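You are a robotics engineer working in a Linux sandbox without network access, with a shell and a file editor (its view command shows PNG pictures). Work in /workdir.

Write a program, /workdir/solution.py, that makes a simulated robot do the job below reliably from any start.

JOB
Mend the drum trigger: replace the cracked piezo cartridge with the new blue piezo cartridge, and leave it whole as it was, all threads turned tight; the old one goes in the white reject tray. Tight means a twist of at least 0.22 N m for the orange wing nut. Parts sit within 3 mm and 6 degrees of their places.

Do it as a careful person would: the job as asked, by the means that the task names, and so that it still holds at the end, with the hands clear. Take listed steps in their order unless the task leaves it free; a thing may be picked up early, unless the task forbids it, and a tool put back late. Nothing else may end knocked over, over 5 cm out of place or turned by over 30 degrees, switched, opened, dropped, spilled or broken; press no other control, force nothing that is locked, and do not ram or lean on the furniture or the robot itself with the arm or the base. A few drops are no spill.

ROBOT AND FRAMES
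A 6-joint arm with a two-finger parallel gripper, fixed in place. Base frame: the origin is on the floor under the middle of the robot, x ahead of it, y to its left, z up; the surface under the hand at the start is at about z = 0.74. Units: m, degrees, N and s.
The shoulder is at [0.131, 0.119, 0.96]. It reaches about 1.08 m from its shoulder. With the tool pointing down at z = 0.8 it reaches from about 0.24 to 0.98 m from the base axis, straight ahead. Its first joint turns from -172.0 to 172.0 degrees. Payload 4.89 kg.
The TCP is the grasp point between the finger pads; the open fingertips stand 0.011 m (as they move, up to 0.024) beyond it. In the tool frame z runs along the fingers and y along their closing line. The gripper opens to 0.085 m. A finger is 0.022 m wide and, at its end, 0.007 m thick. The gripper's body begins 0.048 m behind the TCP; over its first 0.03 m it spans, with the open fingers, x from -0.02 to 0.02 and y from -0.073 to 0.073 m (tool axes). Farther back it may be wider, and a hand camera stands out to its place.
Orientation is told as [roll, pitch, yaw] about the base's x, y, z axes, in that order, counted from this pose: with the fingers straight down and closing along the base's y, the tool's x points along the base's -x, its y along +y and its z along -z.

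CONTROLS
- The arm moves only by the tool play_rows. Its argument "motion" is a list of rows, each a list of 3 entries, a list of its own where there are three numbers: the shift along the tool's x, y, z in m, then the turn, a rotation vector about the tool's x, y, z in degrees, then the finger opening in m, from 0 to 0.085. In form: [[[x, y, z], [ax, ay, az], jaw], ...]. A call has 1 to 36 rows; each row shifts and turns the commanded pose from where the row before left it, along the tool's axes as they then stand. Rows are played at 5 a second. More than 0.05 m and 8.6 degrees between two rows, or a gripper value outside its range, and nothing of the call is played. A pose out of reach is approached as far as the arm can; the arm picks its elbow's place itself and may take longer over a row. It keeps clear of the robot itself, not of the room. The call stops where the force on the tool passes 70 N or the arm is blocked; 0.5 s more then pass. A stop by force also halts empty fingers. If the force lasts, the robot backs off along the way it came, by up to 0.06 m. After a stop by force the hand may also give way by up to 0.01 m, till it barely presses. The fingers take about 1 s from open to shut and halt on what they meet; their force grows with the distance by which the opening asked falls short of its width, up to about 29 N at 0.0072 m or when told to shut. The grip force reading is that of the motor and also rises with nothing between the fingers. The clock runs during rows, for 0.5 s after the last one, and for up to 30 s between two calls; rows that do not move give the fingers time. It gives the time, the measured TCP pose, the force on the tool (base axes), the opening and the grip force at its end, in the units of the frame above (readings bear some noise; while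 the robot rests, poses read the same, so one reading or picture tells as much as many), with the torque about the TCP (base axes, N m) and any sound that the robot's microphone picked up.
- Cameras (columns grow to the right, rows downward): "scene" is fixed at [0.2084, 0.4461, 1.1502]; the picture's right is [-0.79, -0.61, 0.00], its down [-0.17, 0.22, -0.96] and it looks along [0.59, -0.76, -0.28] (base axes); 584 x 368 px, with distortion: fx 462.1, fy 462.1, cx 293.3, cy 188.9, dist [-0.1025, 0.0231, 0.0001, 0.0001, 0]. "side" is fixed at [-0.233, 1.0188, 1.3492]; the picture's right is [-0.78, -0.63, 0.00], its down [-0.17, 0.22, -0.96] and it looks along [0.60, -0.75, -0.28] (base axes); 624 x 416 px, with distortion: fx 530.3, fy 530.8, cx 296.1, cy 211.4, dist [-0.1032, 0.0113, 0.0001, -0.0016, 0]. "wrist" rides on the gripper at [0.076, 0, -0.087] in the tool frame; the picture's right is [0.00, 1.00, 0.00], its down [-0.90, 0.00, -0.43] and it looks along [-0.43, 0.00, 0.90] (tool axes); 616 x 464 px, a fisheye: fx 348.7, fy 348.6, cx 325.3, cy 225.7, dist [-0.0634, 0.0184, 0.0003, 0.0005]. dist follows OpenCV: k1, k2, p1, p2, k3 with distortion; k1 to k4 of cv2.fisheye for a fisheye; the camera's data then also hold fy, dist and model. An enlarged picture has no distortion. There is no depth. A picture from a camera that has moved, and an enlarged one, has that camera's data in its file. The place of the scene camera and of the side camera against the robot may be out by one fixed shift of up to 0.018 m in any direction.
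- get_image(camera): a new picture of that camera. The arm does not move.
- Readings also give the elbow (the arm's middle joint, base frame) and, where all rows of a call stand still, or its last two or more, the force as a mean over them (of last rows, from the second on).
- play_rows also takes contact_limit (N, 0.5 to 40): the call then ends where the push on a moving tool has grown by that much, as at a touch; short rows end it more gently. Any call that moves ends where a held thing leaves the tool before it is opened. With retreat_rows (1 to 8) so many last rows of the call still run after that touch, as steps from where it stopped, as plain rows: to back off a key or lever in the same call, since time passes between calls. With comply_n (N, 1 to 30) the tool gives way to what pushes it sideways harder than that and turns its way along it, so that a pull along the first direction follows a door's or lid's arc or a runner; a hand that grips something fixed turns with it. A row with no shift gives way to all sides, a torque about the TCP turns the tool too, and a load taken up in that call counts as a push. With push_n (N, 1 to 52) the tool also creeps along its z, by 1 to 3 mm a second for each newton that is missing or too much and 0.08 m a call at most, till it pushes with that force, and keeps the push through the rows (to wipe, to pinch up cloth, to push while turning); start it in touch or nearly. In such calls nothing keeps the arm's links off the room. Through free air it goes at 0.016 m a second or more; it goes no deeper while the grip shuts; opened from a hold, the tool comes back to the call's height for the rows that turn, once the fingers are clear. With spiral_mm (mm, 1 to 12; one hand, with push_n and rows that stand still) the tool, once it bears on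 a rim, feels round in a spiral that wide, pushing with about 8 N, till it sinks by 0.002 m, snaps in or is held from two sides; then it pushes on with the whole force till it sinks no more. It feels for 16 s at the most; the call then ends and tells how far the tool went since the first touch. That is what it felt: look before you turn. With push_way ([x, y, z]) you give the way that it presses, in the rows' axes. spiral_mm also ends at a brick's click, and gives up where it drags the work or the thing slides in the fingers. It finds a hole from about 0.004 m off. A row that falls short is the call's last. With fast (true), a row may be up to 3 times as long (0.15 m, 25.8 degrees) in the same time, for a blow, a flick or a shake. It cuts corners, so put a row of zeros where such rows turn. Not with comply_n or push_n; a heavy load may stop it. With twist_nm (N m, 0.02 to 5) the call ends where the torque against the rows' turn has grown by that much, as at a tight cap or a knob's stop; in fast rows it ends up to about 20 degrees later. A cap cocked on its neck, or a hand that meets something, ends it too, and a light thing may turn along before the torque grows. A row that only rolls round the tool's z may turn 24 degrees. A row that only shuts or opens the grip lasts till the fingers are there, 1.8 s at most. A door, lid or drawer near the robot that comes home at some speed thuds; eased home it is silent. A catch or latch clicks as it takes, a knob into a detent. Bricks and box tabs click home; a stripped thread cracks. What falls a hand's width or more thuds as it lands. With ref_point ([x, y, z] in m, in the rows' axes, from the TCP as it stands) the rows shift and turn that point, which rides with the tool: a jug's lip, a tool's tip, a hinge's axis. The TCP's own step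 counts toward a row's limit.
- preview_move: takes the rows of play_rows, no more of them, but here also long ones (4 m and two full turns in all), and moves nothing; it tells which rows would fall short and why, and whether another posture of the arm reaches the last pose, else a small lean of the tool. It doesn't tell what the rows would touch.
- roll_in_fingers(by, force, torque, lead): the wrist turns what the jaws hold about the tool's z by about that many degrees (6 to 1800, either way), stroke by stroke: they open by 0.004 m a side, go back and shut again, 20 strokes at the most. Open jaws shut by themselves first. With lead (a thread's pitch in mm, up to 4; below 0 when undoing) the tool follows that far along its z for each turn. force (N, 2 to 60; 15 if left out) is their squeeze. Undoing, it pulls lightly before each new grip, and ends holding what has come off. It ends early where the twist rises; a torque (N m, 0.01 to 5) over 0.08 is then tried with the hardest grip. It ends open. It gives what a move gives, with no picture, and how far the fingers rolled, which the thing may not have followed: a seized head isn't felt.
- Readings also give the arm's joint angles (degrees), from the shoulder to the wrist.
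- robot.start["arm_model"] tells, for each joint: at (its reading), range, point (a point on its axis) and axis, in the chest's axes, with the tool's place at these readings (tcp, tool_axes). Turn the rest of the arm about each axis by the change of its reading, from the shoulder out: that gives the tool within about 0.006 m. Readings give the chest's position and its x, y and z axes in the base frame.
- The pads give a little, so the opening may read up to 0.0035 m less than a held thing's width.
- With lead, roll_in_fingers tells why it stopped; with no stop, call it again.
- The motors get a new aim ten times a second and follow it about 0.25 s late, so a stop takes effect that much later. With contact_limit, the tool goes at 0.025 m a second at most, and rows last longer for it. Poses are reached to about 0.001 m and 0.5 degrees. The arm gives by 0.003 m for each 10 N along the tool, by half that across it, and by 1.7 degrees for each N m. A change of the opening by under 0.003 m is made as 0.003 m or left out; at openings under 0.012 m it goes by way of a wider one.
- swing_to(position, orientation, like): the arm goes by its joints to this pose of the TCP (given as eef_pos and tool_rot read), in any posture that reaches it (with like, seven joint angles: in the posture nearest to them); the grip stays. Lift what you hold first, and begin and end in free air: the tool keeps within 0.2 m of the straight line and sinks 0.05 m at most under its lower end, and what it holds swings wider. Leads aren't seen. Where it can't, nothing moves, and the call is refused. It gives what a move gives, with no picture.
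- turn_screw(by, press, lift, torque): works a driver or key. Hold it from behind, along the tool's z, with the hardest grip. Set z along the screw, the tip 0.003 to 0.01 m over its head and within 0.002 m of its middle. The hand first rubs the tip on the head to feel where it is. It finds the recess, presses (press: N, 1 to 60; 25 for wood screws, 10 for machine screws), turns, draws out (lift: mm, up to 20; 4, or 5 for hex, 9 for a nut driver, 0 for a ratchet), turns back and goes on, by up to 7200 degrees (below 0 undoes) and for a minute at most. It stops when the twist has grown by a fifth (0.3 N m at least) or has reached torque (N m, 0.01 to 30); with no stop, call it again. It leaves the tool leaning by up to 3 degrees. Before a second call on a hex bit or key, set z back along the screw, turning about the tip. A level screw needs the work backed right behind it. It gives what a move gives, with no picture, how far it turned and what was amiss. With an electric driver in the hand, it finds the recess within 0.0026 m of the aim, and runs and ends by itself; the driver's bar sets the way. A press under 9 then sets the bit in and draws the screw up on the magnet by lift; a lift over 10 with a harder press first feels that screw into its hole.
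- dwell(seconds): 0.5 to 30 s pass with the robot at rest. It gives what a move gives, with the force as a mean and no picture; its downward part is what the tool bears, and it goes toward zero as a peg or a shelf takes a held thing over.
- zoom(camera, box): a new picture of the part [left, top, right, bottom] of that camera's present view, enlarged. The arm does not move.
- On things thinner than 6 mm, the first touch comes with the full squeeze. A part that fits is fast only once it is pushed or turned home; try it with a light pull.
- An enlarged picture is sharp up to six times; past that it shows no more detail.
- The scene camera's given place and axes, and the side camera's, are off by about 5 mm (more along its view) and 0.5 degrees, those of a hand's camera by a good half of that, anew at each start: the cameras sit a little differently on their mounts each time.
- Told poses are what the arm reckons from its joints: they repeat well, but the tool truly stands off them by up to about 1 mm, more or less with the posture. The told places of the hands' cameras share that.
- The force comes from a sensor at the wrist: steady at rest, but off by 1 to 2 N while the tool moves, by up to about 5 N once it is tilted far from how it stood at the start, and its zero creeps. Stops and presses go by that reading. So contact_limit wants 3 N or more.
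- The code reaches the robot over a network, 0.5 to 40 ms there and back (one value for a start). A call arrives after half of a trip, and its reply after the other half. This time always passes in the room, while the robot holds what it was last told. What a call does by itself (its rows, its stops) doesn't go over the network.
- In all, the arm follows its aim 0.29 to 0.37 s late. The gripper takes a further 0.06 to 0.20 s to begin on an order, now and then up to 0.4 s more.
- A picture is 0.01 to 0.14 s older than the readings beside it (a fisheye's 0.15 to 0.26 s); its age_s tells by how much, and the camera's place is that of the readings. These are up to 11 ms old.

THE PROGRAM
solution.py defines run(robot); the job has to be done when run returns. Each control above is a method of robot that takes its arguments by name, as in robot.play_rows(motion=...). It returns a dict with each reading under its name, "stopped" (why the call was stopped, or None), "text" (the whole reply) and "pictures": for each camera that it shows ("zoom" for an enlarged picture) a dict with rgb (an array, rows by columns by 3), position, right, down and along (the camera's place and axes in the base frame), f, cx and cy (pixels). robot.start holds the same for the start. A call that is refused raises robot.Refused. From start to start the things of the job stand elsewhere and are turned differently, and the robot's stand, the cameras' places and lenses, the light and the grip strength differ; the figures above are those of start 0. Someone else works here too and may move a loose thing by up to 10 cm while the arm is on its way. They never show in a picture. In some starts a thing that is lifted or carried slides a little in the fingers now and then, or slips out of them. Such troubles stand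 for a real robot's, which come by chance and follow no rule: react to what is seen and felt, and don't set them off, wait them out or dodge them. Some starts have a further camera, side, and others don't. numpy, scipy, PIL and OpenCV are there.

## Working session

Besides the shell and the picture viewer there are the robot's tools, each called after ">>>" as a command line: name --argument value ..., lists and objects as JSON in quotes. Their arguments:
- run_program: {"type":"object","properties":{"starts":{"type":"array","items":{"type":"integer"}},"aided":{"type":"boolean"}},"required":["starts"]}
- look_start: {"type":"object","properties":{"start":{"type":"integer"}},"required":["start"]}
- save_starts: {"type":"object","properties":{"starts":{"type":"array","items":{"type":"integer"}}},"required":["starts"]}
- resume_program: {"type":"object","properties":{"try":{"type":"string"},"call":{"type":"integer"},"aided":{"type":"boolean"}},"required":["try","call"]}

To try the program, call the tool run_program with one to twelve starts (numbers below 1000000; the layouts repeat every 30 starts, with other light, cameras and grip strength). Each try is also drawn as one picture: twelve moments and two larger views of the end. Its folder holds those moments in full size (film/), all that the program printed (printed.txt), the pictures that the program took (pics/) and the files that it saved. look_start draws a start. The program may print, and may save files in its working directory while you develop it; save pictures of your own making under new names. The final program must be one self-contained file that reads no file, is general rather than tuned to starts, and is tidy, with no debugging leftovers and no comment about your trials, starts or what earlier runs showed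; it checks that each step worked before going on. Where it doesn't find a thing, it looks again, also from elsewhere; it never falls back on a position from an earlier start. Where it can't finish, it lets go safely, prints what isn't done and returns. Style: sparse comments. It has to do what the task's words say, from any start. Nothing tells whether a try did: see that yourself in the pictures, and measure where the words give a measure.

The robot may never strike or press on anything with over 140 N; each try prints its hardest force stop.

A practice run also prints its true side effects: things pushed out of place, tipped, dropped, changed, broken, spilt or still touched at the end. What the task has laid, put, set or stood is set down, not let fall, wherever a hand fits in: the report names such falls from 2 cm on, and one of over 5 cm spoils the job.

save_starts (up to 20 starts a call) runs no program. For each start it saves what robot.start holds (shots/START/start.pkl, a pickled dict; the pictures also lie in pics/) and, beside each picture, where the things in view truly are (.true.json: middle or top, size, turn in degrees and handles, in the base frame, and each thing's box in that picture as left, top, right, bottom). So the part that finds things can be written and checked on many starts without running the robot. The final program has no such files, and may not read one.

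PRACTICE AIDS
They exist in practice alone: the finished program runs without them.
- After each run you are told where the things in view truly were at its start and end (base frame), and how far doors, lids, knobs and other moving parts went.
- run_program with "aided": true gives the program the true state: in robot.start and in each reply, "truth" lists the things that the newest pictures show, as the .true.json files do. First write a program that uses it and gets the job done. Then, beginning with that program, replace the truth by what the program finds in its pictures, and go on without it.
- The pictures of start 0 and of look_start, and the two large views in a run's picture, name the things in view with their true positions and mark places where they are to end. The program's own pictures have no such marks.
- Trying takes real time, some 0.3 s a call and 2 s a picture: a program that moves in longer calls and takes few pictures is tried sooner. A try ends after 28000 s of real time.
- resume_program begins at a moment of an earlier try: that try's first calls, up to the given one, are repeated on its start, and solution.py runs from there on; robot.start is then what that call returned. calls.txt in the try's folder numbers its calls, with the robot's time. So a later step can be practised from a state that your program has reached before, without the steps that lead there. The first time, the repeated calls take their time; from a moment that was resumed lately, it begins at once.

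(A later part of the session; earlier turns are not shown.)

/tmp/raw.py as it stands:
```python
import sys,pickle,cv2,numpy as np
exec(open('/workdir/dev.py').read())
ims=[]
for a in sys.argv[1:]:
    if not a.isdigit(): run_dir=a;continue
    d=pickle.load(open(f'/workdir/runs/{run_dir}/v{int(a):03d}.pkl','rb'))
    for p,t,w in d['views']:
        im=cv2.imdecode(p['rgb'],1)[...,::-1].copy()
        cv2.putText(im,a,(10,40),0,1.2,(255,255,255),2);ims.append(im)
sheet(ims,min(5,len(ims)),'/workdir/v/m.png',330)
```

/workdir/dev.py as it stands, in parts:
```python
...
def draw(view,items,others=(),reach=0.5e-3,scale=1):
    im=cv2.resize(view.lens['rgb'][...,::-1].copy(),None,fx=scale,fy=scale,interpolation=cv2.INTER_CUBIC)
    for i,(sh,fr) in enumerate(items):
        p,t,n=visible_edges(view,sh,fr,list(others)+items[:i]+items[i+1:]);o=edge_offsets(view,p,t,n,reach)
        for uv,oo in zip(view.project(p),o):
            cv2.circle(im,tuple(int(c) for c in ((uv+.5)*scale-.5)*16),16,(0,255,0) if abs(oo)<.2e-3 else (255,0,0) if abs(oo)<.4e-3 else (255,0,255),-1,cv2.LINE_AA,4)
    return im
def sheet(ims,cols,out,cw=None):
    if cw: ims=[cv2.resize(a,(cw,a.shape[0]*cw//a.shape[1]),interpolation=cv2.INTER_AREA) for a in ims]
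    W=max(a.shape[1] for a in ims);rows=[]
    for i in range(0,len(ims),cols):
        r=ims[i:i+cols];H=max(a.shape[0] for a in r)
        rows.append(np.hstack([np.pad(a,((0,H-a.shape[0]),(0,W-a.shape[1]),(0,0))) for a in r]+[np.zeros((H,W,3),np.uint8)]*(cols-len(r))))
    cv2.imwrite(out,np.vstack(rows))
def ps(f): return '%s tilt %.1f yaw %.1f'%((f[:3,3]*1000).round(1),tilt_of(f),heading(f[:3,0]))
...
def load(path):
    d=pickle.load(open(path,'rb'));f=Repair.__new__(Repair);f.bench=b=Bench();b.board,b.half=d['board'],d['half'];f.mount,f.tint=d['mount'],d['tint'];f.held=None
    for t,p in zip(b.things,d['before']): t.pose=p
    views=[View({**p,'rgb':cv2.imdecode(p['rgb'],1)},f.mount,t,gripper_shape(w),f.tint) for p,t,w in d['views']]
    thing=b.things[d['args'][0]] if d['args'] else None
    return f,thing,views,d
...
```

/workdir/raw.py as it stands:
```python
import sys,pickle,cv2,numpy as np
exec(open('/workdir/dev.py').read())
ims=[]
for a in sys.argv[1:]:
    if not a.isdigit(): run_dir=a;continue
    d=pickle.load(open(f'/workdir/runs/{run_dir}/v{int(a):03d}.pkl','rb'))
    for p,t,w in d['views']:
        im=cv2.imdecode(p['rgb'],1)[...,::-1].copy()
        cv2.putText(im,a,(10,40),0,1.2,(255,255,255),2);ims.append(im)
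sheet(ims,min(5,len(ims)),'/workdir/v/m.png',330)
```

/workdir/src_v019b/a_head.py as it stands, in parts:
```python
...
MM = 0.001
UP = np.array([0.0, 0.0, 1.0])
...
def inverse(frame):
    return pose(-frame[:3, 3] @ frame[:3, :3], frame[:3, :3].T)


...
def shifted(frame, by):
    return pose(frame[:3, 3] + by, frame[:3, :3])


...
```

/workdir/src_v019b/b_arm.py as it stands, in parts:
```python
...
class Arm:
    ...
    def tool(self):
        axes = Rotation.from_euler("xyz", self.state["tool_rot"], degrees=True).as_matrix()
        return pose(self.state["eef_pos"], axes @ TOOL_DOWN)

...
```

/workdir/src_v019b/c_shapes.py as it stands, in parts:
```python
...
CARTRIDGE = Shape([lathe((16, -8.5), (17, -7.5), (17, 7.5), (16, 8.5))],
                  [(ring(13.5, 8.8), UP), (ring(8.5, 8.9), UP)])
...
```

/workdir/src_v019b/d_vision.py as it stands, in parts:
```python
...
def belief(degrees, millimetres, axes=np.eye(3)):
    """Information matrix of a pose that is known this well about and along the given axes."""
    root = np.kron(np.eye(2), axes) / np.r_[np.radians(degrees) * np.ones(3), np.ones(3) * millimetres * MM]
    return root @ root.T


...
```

```bash
cd /workdir && cat lg.sh; for s in 6 11 14 15; do echo "=== $s"; grep -n -B7 -A14 -m1 '!!' runs/020_start$s/log.txt | cut -c1-230; done
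```

```text
#!/bin/bash
# lg.sh RUN 'pattern' before after
grep -m1 -B$3 -A$4 "$2" runs/$1/log.txt | sed 's/stopped in row//; s/the force on the tool//; s/contact_limit/cl/; s/|[ 0-9]*/ /' | cut -c1-${5:-190}
=== 6
180-  940| 885   > inspect first [714  33 825] = True #86 sup 0.99 0.97 0.96 0.97 [714.6 32.7 824.9] t0.0 y-172.3
181-  940| 885  take_stock
182-  948| 893   > confirm base = True #87 sup 0.84 1.0 [715.0 -39.3 748.9] t0.1 y89.8
183-  948| 894   > confirm pad = True #88 sup 0.98 0.95 [714.9 -39.8 808.9] t0.0 y89.7
184-  948| 894  install second
185-  948| 894   close_on second grasp(yaw90 lean0 w16.0 o36 sq1)
186-  953| 898    > confirm second = False #89 sup 0.00 [602.2 -180.2 757.8] t0.2 y-89.6
187:  953| 898   !! close_on Setback('the second wing nut is not where it was')
188-  953| 898  !! install Setback('the second wing nut is not where it was')
189-  953| 898  free_hand the second wing nut is not where it was
190-  956| 899  take_stock
191-  961| 904   search second 
192-  972| 915    > inspect second [ 579 -250  757] 0.50 = True #90 sup 0.98 0.98 0.98 0.99 [580.8 -248.8 757.8] t0.0 y-24.1
193-  972| 915   > search second  = True
194-  976| 918   > confirm base = True #91 sup 0.85 1.0 [714.7 -39.4 748.9] t0.1 y89.9
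195-  976| 920   > confirm pad = True #92 sup 0.98 0.96 [714.4 -40.0 808.9] t0.0 y89.7
196-  976| 920  install second
197-  976| 920   close_on second grasp(yaw-24 lean0 w16.0 o36 sq1)
198-  982| 924    > confirm second = True #93 sup 1.00 0.99 [580.9 -248.7 757.8] t0.0 y-24.2
199-  987| 928    > confirm second = True #94 sup 1.00 0.99 [581.1 -248.8 757.8] t0.0 y-24.2
200-  994| 933    > confirm second = True #95 sup 0.99 0.99 [581.6 -248.6 757.8] t0.0 y-24.1
201-  994| 933   > take second =  offset [0.0 0.1 17.5] t179.6 y-179.4
=== 11
90-  522| 506      stop {'contact_limit': 4} stopped in row 6: the force on the tool  at [ 694.5 -266.1  782.2] 89.6 goal [ 694.5 -265.9  777.1] F [-0.9, -0.5, 1.1] Tz -0.01 w 0.034
91-  526| 510    > confirm cracked = True #41 sup 0.93 0.98 [694.6 -266.2 761.2] t0.1 y89.8
92-  526| 510  take_stock
93-  535| 517   > confirm base = True #42 sup 0.87 1.0 [664.9 -40.9 748.7] t0.1 y90.1
94-  535| 517  install new
95-  535| 517   close_on new grasp(yaw90 lean0 w33.9 o54 sq1)
96-  543| 523    > confirm new = False #43 sup 0.00 [582.7 -280.8 757.2] t0.0 y-151.2
97:  543| 523   !! close_on Setback('the new cartridge is not where it was')
98-  543| 523  !! install Setback('the new cartridge is not where it was')
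99-  543| 523  free_hand the new cartridge is not where it was
100-  546| 524  take_stock
101-  551| 529   search new 
102-  561| 539    > inspect new [ 530 -324  757] 0.50 = True #44 sup 1.00 1.0 0.99 0.99 [532.2 -328.1 757.2] t0.0 y-173.7
103-  561| 539   > search new  = True
104-  566| 542   > confirm base = True #45 sup 0.83 1.0 [665.2 -41.1 748.7] t0.1 y90.1
105-  566| 542  install new
106-  566| 542   close_on new grasp(yaw90 lean0 w33.9 o54 sq1)
107-  571| 547    > confirm new = True #46 sup 1.00 1.0 [532.3 -327.7 757.2] t0.0 y-173.7
108-  576| 551    > confirm new = True #47 sup 1.00 0.99 [532.2 -327.7 757.2] t0.0 y-173.7
109-  582| 556    > confirm new = True #48 sup 0.99 0.99 [532.0 -327.4 757.2] t0.0 y-173.6
110-  582| 556   > take new =  offset [0.3 -0.1 20.0] t179.9 y83.6
111-  582| 556   seat new
=== 14
59-  438| 430   close_on plate grasp(yaw90 lean0 w44.0 o64 sq1)
60-  446| 435    > confirm plate = True #25 sup 0.98 1.0 [714.9 -38.3 797.6] t0.0 y90.1
61-  450| 438    > confirm plate = True #26 sup 1.00 0.99 [714.7 -38.6 797.6] t0.0 y90.1
62-  453| 442    > confirm plate = True #27 sup 0.98 0.99 [714.4 -38.6 797.6] t0.1 y90.1
63-  453| 442   > take plate =  offset [0.3 0.2 19.8] t179.7 y-179.9
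64-  453| 442   set_down [613.7 -38.6 772.6] t179.6 y-89.9
65-  459| 447      stop {} stopped in row 10: the held thing left t at [614.  -38.6 786.3] 90.1 goal [613.7 -38.6 784.6] F [0.4, 0.7, 0.1] Tz 0.01 w 0.012
66:  459| 447   !! set_down Slipped('it slipped out of the fingers')
67-  459| 447  !! remove Slipped('it slipped out of the fingers')
68-  459| 447  free_hand it slipped out of the fingers
69-  463| 450  take_stock
70-  469| 455   search plate 
71-  479| 465    > inspect plate [624 -39 757] 0.50 = True #28 sup 0.90 1.0 0.95 1.0 [625.2 -38.6 752.6] t0.0 y91.2
72-  479| 465   > search plate  = True
73-  482| 468   > confirm base = True #29 sup 0.82 1.0 [715.1 -38.6 748.6] t0.1 y90.1
74-  482| 470   > confirm cap = True #30 sup 1.00 0.99 [714.9 -38.5 783.6] t0.1 y88.9
75-  482| 470  remove cap
76-  482| 470   close_on cap grasp(yaw90 lean0 w44.4 o64 sq1)
77-  485| 473    > confirm cap = True #31 sup 1.00 1.0 [715.0 -38.1 783.6] t0.1 y89.3
78-  490| 477    > confirm cap = True #32 sup 1.00 0.99 [714.9 -37.9 783.6] t0.1 y90.2
79-  493| 481    > confirm cap = True #33 sup 1.00 1.0 [714.5 -38.0 783.6] t0.1 y89.8
80-  493| 481   > take cap =  offset [-0.1 0.1 16.0] t179.9 y-178.4
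=== 15
90-  531| 506      stop {'contact_limit': 4} stopped in row 6: the force on the tool  at [ 695.6 -314.4  781.4] 90.2 goal [ 694.7 -315.   776.5] F [-0.5, -0.5, 0.5] Tz 0.01 w 0.034
91-  535| 511    > confirm cracked = True #41 sup 0.93 0.99 [695.6 -314.4 761.2] t0.1 y89.8
92-  535| 511  take_stock
93-  544| 518   > confirm base = True #42 sup 0.66 1.0 [665.2 -89.6 748.7] t0.1 y90.5
94-  544| 518  install new
95-  544| 518   close_on new grasp(yaw90 lean0 w34.0 o54 sq1)
96-  551| 524    > confirm new = False #43 sup 0.02 [504.1 -262.7 757.2] t0.0 y-154.6
97:  551| 524   !! close_on Setback('the new cartridge is not where it was')
98-  551| 524  !! install Setback('the new cartridge is not where it was')
99-  551| 524  free_hand the new cartridge is not where it was
100-  554| 525  take_stock
101-  559| 529   search new 
102-  569| 539    > inspect new [ 538 -321  757] 0.50 = True #44 sup 0.99 0.99 1.0 0.98 [540.2 -327.0 757.2] t0.0 y175.9
103-  569| 539   > search new  = True
104-  573| 543   > confirm base = True #45 sup 0.83 1.0 [665.0 -89.9 748.8] t0.1 y90.5
105-  573| 543  install new
106-  573| 543   close_on new grasp(yaw90 lean0 w33.9 o54 sq1)
107-  581| 547    > confirm new = True #46 sup 0.99 1.0 [539.9 -326.7 757.2] t0.0 y175.9
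108-  585| 550    > confirm new = True #47 sup 0.99 0.99 [540.1 -326.6 757.2] t0.0 y175.8
109-  587| 553    > confirm new = True #48 sup 1.00 1.0 [540.0 -326.7 757.2] t0.0 y175.3
110-  587| 553   > take new =  offset [0.2 0.0 20.4] t179.9 y94.5
111-  587| 553   seat new
```

```bash
cd /workdir && grep -n -B9 -A16 -m1 'did not arrive' runs/020_start1801/log.txt | cut -c1-260; echo ......; grep -n 'did not arrive\|STAGED\|shove\|make_room' runs/020_start1801/log.txt | cut -c1-200; for s in 6 10 11 13 14 15 16 17 19; do echo -n "$s: "; grep '> turn_home' runs/020_start$s/log.txt | awk '{printf "%s ", $NF}'; echo -n " spirals: "; grep -c spiral runs/020_start$s/log.txt; done
```

```text
146-  671| 620   > take new =  offset [0.5 0.6 20.0] t179.7 y-81.2
147-  671| 620   seat new
148-  675| 625    > confirm base = True #61 sup 0.62 1.0 [615.0 -40.4 749.3] t0.1 y90.1
149-  675| 627    > check_grip =  #62 sup 0.67 [615.4 -39.9 787.8] t1.9 y-8.5 offset [0.5 0.4 20.7] t177.8 y-81.2
150-  678| 630      stop {'contact_limit': 4} stopped in row 3: the force on the tool  at [615.9 -40.4 800.1] 90.3 goal [615.6 -40.  789.5] F [0.3, 0.5, 0.1] Tz 0.02 w 0.0336
151-  685| 638      stop {'push_n': 6, 'spiral_mm': 3} stopped in row 3: it sank and bears agai at [614.4 -44.5 797.7] 91.1 goal [615.9 -40.4 800.1] F [0.9, -0.4, 0.5] Tz 0.01 w 0.0336 the tool went since the first touch: [-0.0015, -0.0038, -0.0023]
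152-  688| 642    > confirm base = True #63 sup 0.61 1.0 [615.0 -40.1 749.3] t0.1 y90.1
153-  688| 644    > check_grip =  #64 sup 0.66 [615.0 -39.7 788.1] t0.2 y-8.7 offset [0.5 0.5 20.1] t177.8 y-81.2
154-  689| 645      stop {'contact_limit': 5} stopped in row 3: the force on the tool  at [615.3 -39.8 800.1] 90.1 goal [615.7 -40.  799.1] F [0.0, 0.4, -0.3] Tz 0.02 w 0.0336
155:  689| 645   !! seat Blocked('the hand did not arrive')
156-  689| 645  !! install Blocked('the hand did not arrive')
157-  689| 645  free_hand the hand did not arrive
158-  692| 648     stop {'contact_limit': 4} stopped in row 2: the force on the tool  at [615.4 -39.9 800.1] 90.1 goal [615.3 -39.8 749.2] F [-0.2, 0.0, 0.2] Tz 0.03 w 0.0336
159-  696| 650  take_stock
160-  701| 654   search new 
161-  710| 663    > inspect new [611 -35 757] 0.50 = True #65 sup 1.00 1.0 0.99 1.0 [615.2 -37.5 774.8] t9.5 y-84.9
162-  710| 663   > search new  = True
163-  713| 665   > confirm base = True #66 sup 0.70 1.0 [615.2 -39.7 749.3] t0.1 y90.2
164-  713| 665  remove new
165-  713| 665   close_on new grasp(yaw90 lean10 w33.9 o54 sq1)
166-  716| 669    > confirm new = True #67 sup 1.00 1.0 [615.2 -37.6 774.8] t9.5 y-83.9
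167-  720| 674    > confirm new = True #68 sup 1.00 1.0 [615.1 -37.7 774.8] t9.5 y-83.8
168-  725| 679    > confirm new = True #69 sup 0.95 1.0 [614.6 -38.0 774.8] t9.5 y-82.6
169-  725| 679   > take new =  offset [0.4 0.3 20.2] t179.8 y-6.4
170-  725| 679   set_down [493.2 -180.0 778.0] t179.7 y-89.8
171-  732| 685      stop {'contact_limit': 4} stopped in row 6: the force on the tool  at [ 493.4 -179.3  778.6] 90.2 goal [ 493.2 -180.   773. ] F [0.3, 1.0, 0.6] Tz 0.02 w 0.0336
......
77:  465| 441    STAGED DROP cap row 0 of 19 [606.0 -50.4 816.6] t179.9 y-89.7
106:  543| 508    STAGED DROP new row 16 of 22 [599.6 -72.3 850.5] t179.8 y-89.8
155:  689| 645   !! seat Blocked('the hand did not arrive')
156:  689| 645  !! install Blocked('the hand did not arrive')
157:  689| 645  free_hand the hand did not arrive
203:  820| 775   !! seat Blocked('the hand did not arrive')
204:  820| 775  !! install Blocked('the hand did not arrive')
205:  820| 775  free_hand the hand did not arrive
6: 0.43 0.54  spirals: 1
10: 0.45 0.54  spirals: 0
11: 0.44 0.42  spirals: 1
13: 0.47 0.47  spirals: 2
14: 0.44 0.49  spirals: 2
15: 0.45 0.48  spirals: 0
16: 0.42 0.49  spirals: 3
17: 0.48 0.45  spirals: 2
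19: 0.42 0.46  spirals: 2
```

```bash
cd /workdir && sed -n '75,146p;172,250p' runs/020_start1801/log.txt | grep -v 'confirm .* True' | cut -c1-215; cat rp.py | head -30
```

```text
  463| 439   > take cap =  offset [0.2 0.5 15.3] t179.6 y179.5
  463| 439   set_down [493.6 -200.2 773.5] t179.5 y-89.9
  465| 441    STAGED DROP cap row 0 of 19 [606.0 -50.4 816.6] t179.9 y-89.7
  471| 446   !! set_down Slipped('staged')
  471| 446  !! remove Slipped('staged')
  471| 446  free_hand staged
  477| 449  take_stock
  482| 454   search cap 
  492| 464    > inspect cap [ 572 -174  757] 0.50 = True #34 sup 0.99 1.0 1.0 1.0 [571.0 -168.9 769.2] t34.2 y16.5
  492| 464   > search cap  = True
  495| 469  remove cracked
  495| 469   close_on cracked grasp(yaw90 lean0 w34.0 o54 sq1)
  504| 477   > take cracked =  offset [-0.5 0.4 20.0] t179.5 y179.6
  510| 484   set_down [645.1 -265.9 781.8] t180.0 y-90.4
  514| 486      stop {'contact_limit': 4} stopped in row 6: the force on the tool  at [ 643.9 -267.   781.7] 89.3 goal [ 645.1 -265.9  776.8] F [-0.2, 0.4, 0.9] Tz 0.02 w 0.0339
  518| 490  take_stock
  527| 497  install new
  527| 497   close_on new grasp(yaw90 lean0 w33.8 o54 sq1)
  541| 507   > take new =  offset [0.5 0.2 19.5] t179.8 y-118.2
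  541| 507   seat new
  543| 508    STAGED DROP new row 16 of 22 [599.6 -72.3 850.5] t179.8 y-89.8
  550| 513      stop {}  at [599.7 -72.1 910.8] 89.9 goal [599.6 -72.3 910.5] F [3.7, -1.4, 3.7] Tz -0.47 w 0.0336 out of reach, approached as far as the arm can: row 31 (row 31: the arm would meet the robot's body;
  550| 513   !! seat Slipped('staged')
  550| 513  !! install Slipped('staged')
  550| 513  free_hand staged
  556| 519     stop {'contact_limit': 4} stopped in row 23: the force on the tool at [599.7 -72.4 849.6] 89.8 goal [599.7 -72.1 749.2] F [4.3, -3.0, 5.0] Tz -0.55 w 0.0336
  565| 523  take_stock
  570| 528   search new 
  579| 539    > inspect new [552 -59 757] 0.50 = True #46 sup 0.96 0.98 0.99 1.0 [549.2 -57.3 762.1] t164.0 y-7.9
  579| 539   > search new  = True
  582| 541  install new
  582| 541   close_on new grasp(yaw1 lean30 w34.0 o54 sq0)
  594| 554    > confirm new = False #50 sup 0.30 [549.4 -57.1 762.1] t164.1 y-7.6
  594| 554   > take new =  offset [-0.1 0.3 15.7] t45.8 y-169.0
  594| 555   set_down [493.2 -169.7 777.5] t135.9 y-90.0
  602| 563      stop {'contact_limit': 4} stopped in row 6: the force on the tool  at [ 492.3 -168.8  777.7] 89.8 goal [ 493.2 -169.7  772.5] F [2.3, -0.5, 4.3] Tz -0.23 w 0.0336
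  606| 565  take_stock
  612| 568   search new 
  622| 578    > inspect new [ 493 -186  757] 0.50 = True #51 sup 1.00 0.99 0.99 0.96 [493.7 -180.6 766.8] t89.7 y-0.3
  622| 578   > search new  = True
  625| 581  install new
  625| 581   close_on new grasp(yaw90 lean45 w34.0 o54 sq0)
  635| 591   > take new =  offset [-0.0 0.4 15.3] t135.4 y-83.8
  635| 592   set_down [493.4 -169.8 773.3] t135.3 y-89.9
  642| 597      stop {'contact_limit': 4} stopped in row 6: the force on the tool  at [ 494.1 -170.2  773.5] 90.1 goal [ 493.4 -169.8  768.3] F [2.3, -1.3, 3.8] Tz -0.23 w 0.0339
  646| 600  take_stock
  656| 608  install new
  656| 608   close_on new grasp(yaw90 lean0 w34.0 o54 sq1)
  671| 620   > take new =  offset [0.5 0.6 20.0] t179.7 y-81.2
  736| 689  take_stock
  745| 697  install new
  745| 697   close_on new grasp(yaw90 lean0 w33.9 o54 sq1)
  757| 708   > take new =  offset [0.5 0.7 19.9] t179.8 y-6.7
  757| 708   seat new
  762| 714    > check_grip =  #76 sup 0.97 [615.2 -40.5 788.3] t0.1 y-83.1 offset [0.5 0.4 19.1] t179.8 y-6.7
  766| 718      stop {'contact_limit': 4} stopped in row 5: the force on the tool  at [615.  -39.  791.7] 90.2 goal [615.4 -38.9 787.9] F [-0.7, 0.4, 0.3] Tz 0.03 w 0.0336
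  770| 722  take_stock
  779| 731  install cap
  779| 731   close_on cap grasp(yaw34 lean34 w44.3 o64 sq1)
  790| 741   > take cap =  offset [-0.2 0.2 15.7] t179.9 y-160.5
  790| 741   seat cap
  796| 747    > check_grip =  #84 sup 1.00 [614.8 -40.0 801.4] t0.0 y70.2 offset [-0.2 0.2 15.6] t179.9 y-160.5
  799| 750      stop {'contact_limit': 4} stopped in row 3: the force on the tool  at [615.1 -40.4 807.6] 89.7 goal [615.2 -39.9 796.9] F [-0.2, 0.3, 1.2] Tz 0.03 w 0.0435
  816| 768      stop {'push_n': 6, 'spiral_mm': 3}  at [617.8 -40.6 807.2] 89.1 goal [615.1 -40.4 807.6] F [-0.3, 1.2, 4.3] Tz 0.02 w 0.0435 the tool went since the first touch: [0.0024, 0.0, -0.0001]
  819| 774    > check_grip =  #86 sup 1.00 [615.2 -40.0 798.7] t0.3 y71.3 offset [-0.2 0.4 15.7] t179.9 y-160.5
  820| 775      stop {'contact_limit': 5} stopped in row 3: the force on the tool  at [615.4 -40.2 807.6] 90.8 goal [615.3 -39.9 807.9] F [-0.6, 0.3, 0.6] Tz 0.02 w 0.0435
  820| 775   !! seat Blocked('the hand did not arrive')
  820| 775  !! install Blocked('the hand did not arrive')
  820| 775  free_hand the hand did not arrive
  823| 777     stop {'contact_limit': 4} stopped in row 2: the force on the tool  at [615.3 -40.3 807.6] 90.8 goal [615.4 -40.2 749.2] F [-0.8, 0.9, 0.4] Tz 0.03 w 0.0435
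  827| 779  take_stock
  831| 783   search cap 
  841| 793    > inspect cap [641 -45 757] 0.50 = True #87 sup 0.80 0.99 0.99 1.0 [615.0 -40.3 789.9] t179.8 y119.1
  841| 793   > search cap  = True
  844| 797   > confirm new = False #89 sup 0.00 [614.9 -39.7 771.8] t0.0 y-83.0
  852| 805   > inspect new [615 -40 772] 0.20 = False #90 sup 0.00 None
  852| 805  !! take_stock Setback('the new cartridge is not where it was')
  852| 805  free_hand the new cartridge is not where it was
  856| 807  take_stock
  860| 810   search new 
  869| 818    > inspect new [615 -40 772] 0.20 = False #91 sup 0.00 None
  887| 836    > inspect new [610 -35 757] 0.50 = False #92 sup 0.00 None
  917| 862    > inspect new [610 -35 757] 0.30 = False #93 sup 0.00 None
  917| 862   > search new  = False
  920| 865  remove cap
  920| 865   close_on cap grasp(yaw-0 lean45 w44.3 o64 sq0)
  935| 877   > take cap =  offset [0.6 0.0 14.3] t45.0 y68.1
  935| 878   set_down [493.0 -210.2 781.9] t135.0 y-89.9
  944| 887      stop {'contact_limit': 4} stopped in row 6: the force on the tool  at [ 493.1 -209.5  781.8] 90.0 goal [ 493.  -210.2  776.9] F [-1.1, 1.0, -1.8] Tz -0.07 w 0.0435
  948| 889  take_stock
  954| 893   search new 
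  964| 902    > inspect new [609 -42 757] 0.50 = True #98 sup 1.00 1.0 1.0 1.0 [615.6 -40.1 772.4] t0.0 y-22.3
  964| 902   > search new  = True
  964| 902   search cap 
  974| 913    > inspect cap [ 493 -207  757] 0.50 = True #99 sup 0.85 1.0 1.0 1.0 [493.7 -199.5 771.9] t90.2 y-179.8
  974| 913   > search cap  = True
  978| 917  install cap
  978| 917   close_on cap grasp(yaw90 lean45 w44.3 o64 sq0)
  994| 928   > take cap =  offset [-0.2 0.8 14.1] t134.8 y108.8
  994| 929   set_down [493.7 -210.6 772.5] t134.9 y-89.7
 1001| 936      stop {'contact_limit': 4} stopped in row 6: the force on the tool  at [ 493.8 -210.8  772.6] 90.1 goal [ 493.7 -210.6  767.5] F [-0.7, 1.5, -1.7] Tz -0.05 w 0.0435
 1005| 940  take_stock
import sys
exec(open('/workdir/dev.py').read())
# rp.py run n n n ... : replays saved looks and draws them
ims=[]
for a in sys.argv[1:]:
    if not a.isdigit(): run_dir=a;continue
    ims+=replay(f'runs/{run_dir}/v{int(a):03d}.pkl')
sheet(ims,6 if len(ims)>4 else len(ims),'v/m.png',320 if len(ims)>4 else 460)
```

```bash
cd /workdir && cat dev.py | head -70; python3 raw.py 020_start1801 60 62 64 76 34 82 83 84
```

```text
import glob,pickle,time
exec(''.join(open(f).read() for f in sorted(glob.glob('/workdir/src/[a-z]_*.py'))))
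np.set_printoptions(precision=2,suppress=True,linewidth=160)
def draw(view,items,others=(),reach=0.5e-3,scale=1):
    im=cv2.resize(view.lens['rgb'][...,::-1].copy(),None,fx=scale,fy=scale,interpolation=cv2.INTER_CUBIC)
    for i,(sh,fr) in enumerate(items):
        p,t,n=visible_edges(view,sh,fr,list(others)+items[:i]+items[i+1:]);o=edge_offsets(view,p,t,n,reach)
        for uv,oo in zip(view.project(p),o):
            cv2.circle(im,tuple(int(c) for c in ((uv+.5)*scale-.5)*16),16,(0,255,0) if abs(oo)<.2e-3 else (255,0,0) if abs(oo)<.4e-3 else (255,0,255),-1,cv2.LINE_AA,4)
    return im
def sheet(ims,cols,out,cw=None):
    if cw: ims=[cv2.resize(a,(cw,a.shape[0]*cw//a.shape[1]),interpolation=cv2.INTER_AREA) for a in ims]
    W=max(a.shape[1] for a in ims);rows=[]
    for i in range(0,len(ims),cols):
        r=ims[i:i+cols];H=max(a.shape[0] for a in r)
        rows.append(np.hstack([np.pad(a,((0,H-a.shape[0]),(0,W-a.shape[1]),(0,0))) for a in r]+[np.zeros((H,W,3),np.uint8)]*(cols-len(r))))
    cv2.imwrite(out,np.vstack(rows))
def ps(f): return '%s tilt %.1f yaw %.1f'%((f[:3,3]*1000).round(1),tilt_of(f),heading(f[:3,0]))
class FakeArm: pass
def load(path):
    d=pickle.load(open(path,'rb'));f=Repair.__new__(Repair);f.bench=b=Bench();b.board,b.half=d['board'],d['half'];f.mount,f.tint=d['mount'],d['tint'];f.held=None
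    for t,p in zip(b.things,d['before']): t.pose=p
    views=[View({**p,'rgb':cv2.imdecode(p['rgb'],1)},f.mount,t,gripper_shape(w),f.tint) for p,t,w in d['views']]
    thing=b.things[d['args'][0]] if d['args'] else None
    return f,thing,views,d
def votepic(f,view,thing):
    v=f.bench.votes(view,thing);im=view.lens['rgb'][...,::-1].astype(np.float32)*.6
    im[...,1]+=100*v.clip(0);im[...,2]+=60*(-v).clip(0);return im.clip(0,255).astype(np.uint8)
def replay(path,show=True):
    f,thing,views,d=load(path);t=time.time();ims=[]
    if d['name']=='inspect':
        thing.pose=None;r=f.recognise(thing,views,d['args'][1],(d['args'][2:] or [.5])[0])
    elif d['name']=='confirm':
        f.zoom=lambda *a:views[0];r=f.confirm(thing)
    else: r=None;thing=thing or f.bench.base
    p=thing.pose if thing.pose is not None else LAST[-1].pose if LAST else None
    sup=max(LAST,key=lambda q:q.tally) if LAST else None
    print(path,d['name'],thing.name,r,'was',d['result'],ps(p) if p is not None else None,'sup %.2f tally %d'%sup[1:] if sup else '',PUR,'%.1fs'%(time.time()-t));del LAST[:],PUR[:]
    if show:
        for v in views: ims.append(draw(v,[(thing.shape,p)] if p is not None else [],f.bench.placed(thing)))
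        for v in views: ims.append(votepic(f,v,thing))
    return ims
LAST=[];PUR=[];_fe=fit_edges;_pu=Bench.purity
def fit_edges(*a,**k):
    r=_fe(*a,**k);LAST.append(r);return r
def _p(s,v,t):
    r=_pu(s,v,t);PUR.append(round(float(r),2));return r
Bench.purity=_p
```

View /workdir/v/m.png

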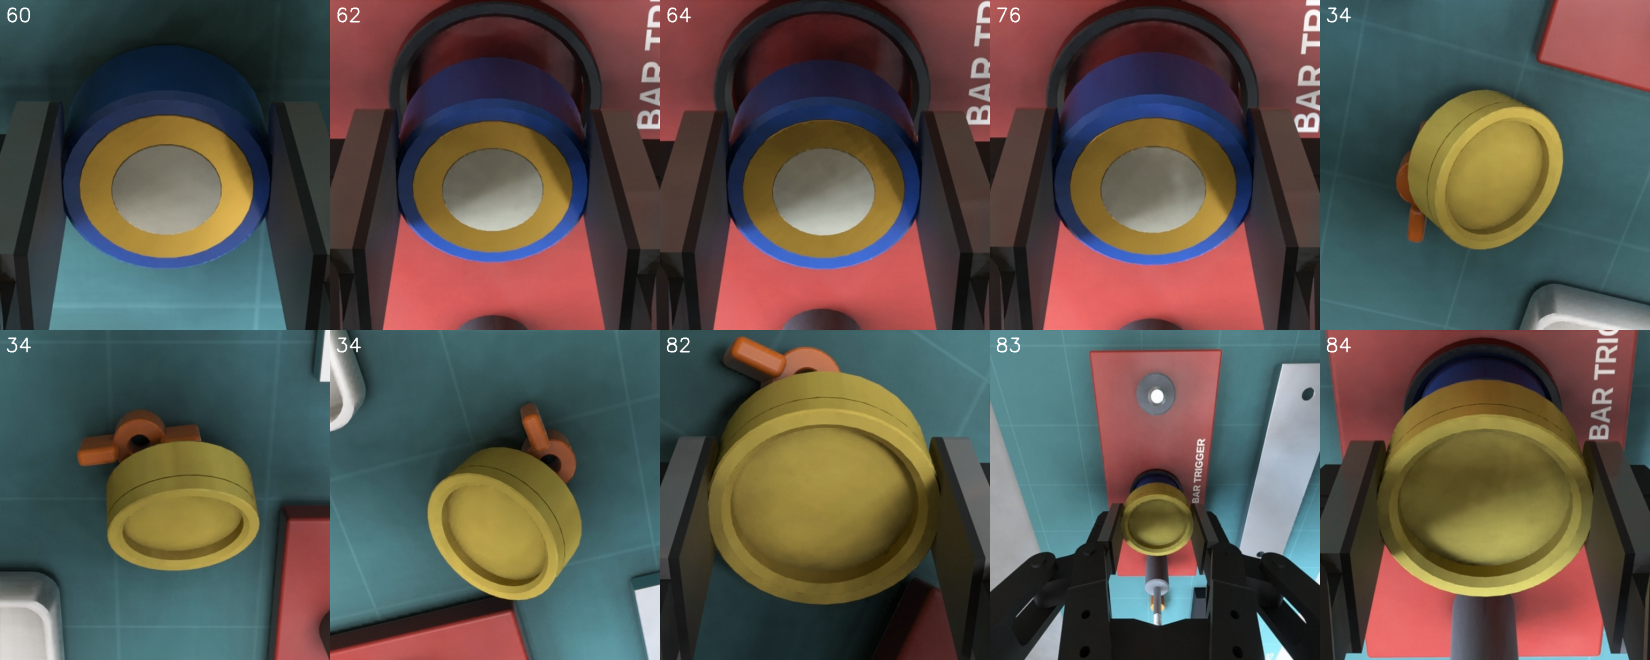

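```bash
cd /workdir && cat > t7.py <<'E'
import sys
exec(open('/workdir/dev.py').read())
f,th,views,d=load('runs/020_start1801/v062.pkl')
v=views[0];new=f.bench.new
d0=pickle.load(open('runs/020_start1801/v060.pkl','rb'))
print(d0['name'])
off=inverse(d0['views'][0][1])@d0['after'][3]
print('offset',ps(off))
p=v.tool@off;ims=[]
for sl in (0,2,3,4,5,6,9):
    st=shifted(p,-UP*sl*MM)
    for name,pr in (('tight',belief([.1,.05,.7],[.1,.3,3],v.tool[:3,:3])),('swing',belief([.1,6,.7],[.1,.3,3],v.tool[:3,:3])),('free',belief([.1,6,.7],[3,.3,3],v.tool[:3,:3]))):
        r=_fe(CARTRIDGE,st,[v],(),(st,pr))
        print(sl,name,ps(inverse(v.tool)@r.pose),'%.2f'%r.support,r.tally)
        if sl in(0,6): ims.append(draw(v,[(CARTRIDGE,r.pose)]))
sheet(ims,3,'v/m.png',520)
E
python3 t7.py; grep -n "" runs/020_start1801/calls.txt | awk -F: '$0 ~ /6[67][0-9]\.[0-9]/' | cut -c1-200 | head -20
```

```text
confirm
offset [ 0.5  0.6 20. ] tilt 179.7 yaw -81.2
0 tight [ 0.5  0.6 20.8] tilt 179.7 yaw -81.2 0.55 31
0 swing [ 0.5  0.4 20.7] tilt 177.8 yaw -81.2 0.67 59
0 free [-2.2  0.3 23.8] tilt 179.8 yaw -81.2 0.96 133
2 tight [ 0.5  0.6 20.8] tilt 179.7 yaw -81.2 0.53 27
2 swing [ 0.5  0.4 20.7] tilt 177.8 yaw -81.2 0.65 55
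2 free [-2.2  0.3 23.9] tilt 179.8 yaw -81.2 0.96 133
3 tight [ 0.5  0.6 20.8] tilt 179.7 yaw -81.2 0.52 29
3 swing [ 0.5  0.4 20.7] tilt 177.8 yaw -81.2 0.69 61
3 free [-2.2  0.3 23.9] tilt 179.8 yaw -81.2 0.96 133
4 tight [ 0.5  0.8 23.8] tilt 179.7 yaw -81.2 0.24 -39
4 swing [ 0.5  0.8 23.7] tilt 179.6 yaw -81.2 0.25 -39
4 free [ 0.   0.7 24.3] tilt 179.2 yaw -81.2 0.26 -33
5 tight [ 0.5  0.7 24. ] tilt 179.7 yaw -81.2 0.25 -39
5 swing [ 0.5  0.6 24.4] tilt 174.8 yaw -81.2 0.32 -29
5 free [ 0.2  0.6 24.8] tilt 174.5 yaw -81.2 0.32 -29
6 tight [ 0.5  0.6 26.9] tilt 179.7 yaw -81.2 0.29 -40
6 swing [ 0.5  0.6 26.5] tilt 177.8 yaw -81.2 0.33 -28
6 free [ 0.9  0.6 26.1] tilt 178.1 yaw -81.2 0.34 -26
9 tight [ 0.6  0.7 28. ] tilt 179.7 yaw -81.2 0.26 -43
9 swing [ 0.6  0.6 28.9] tilt 177.3 yaw -81.2 0.35 -39
9 free [ 0.6  0.6 28.9] tilt 177.3 yaw -81.2 0.39 -29
400:400 662.3 s play_rows
401:401 663.7 s play_rows
402:402 663.7 s zoom
403:403 664.6 s play_rows
404:404 667.9 s play_rows
405:405 668.0 s zoom
406:406 669.2 s play_rows
407:407 670.6 s play_rows
408:408 670.6 s zoom
409:409 671.7 s play_rows
410:410 675.3 s play_rows
411:411 675.3 s zoom
412:412 675.4 s zoom
413:413 676.8 s play_rows
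414:414 677.8 s play_rows
```

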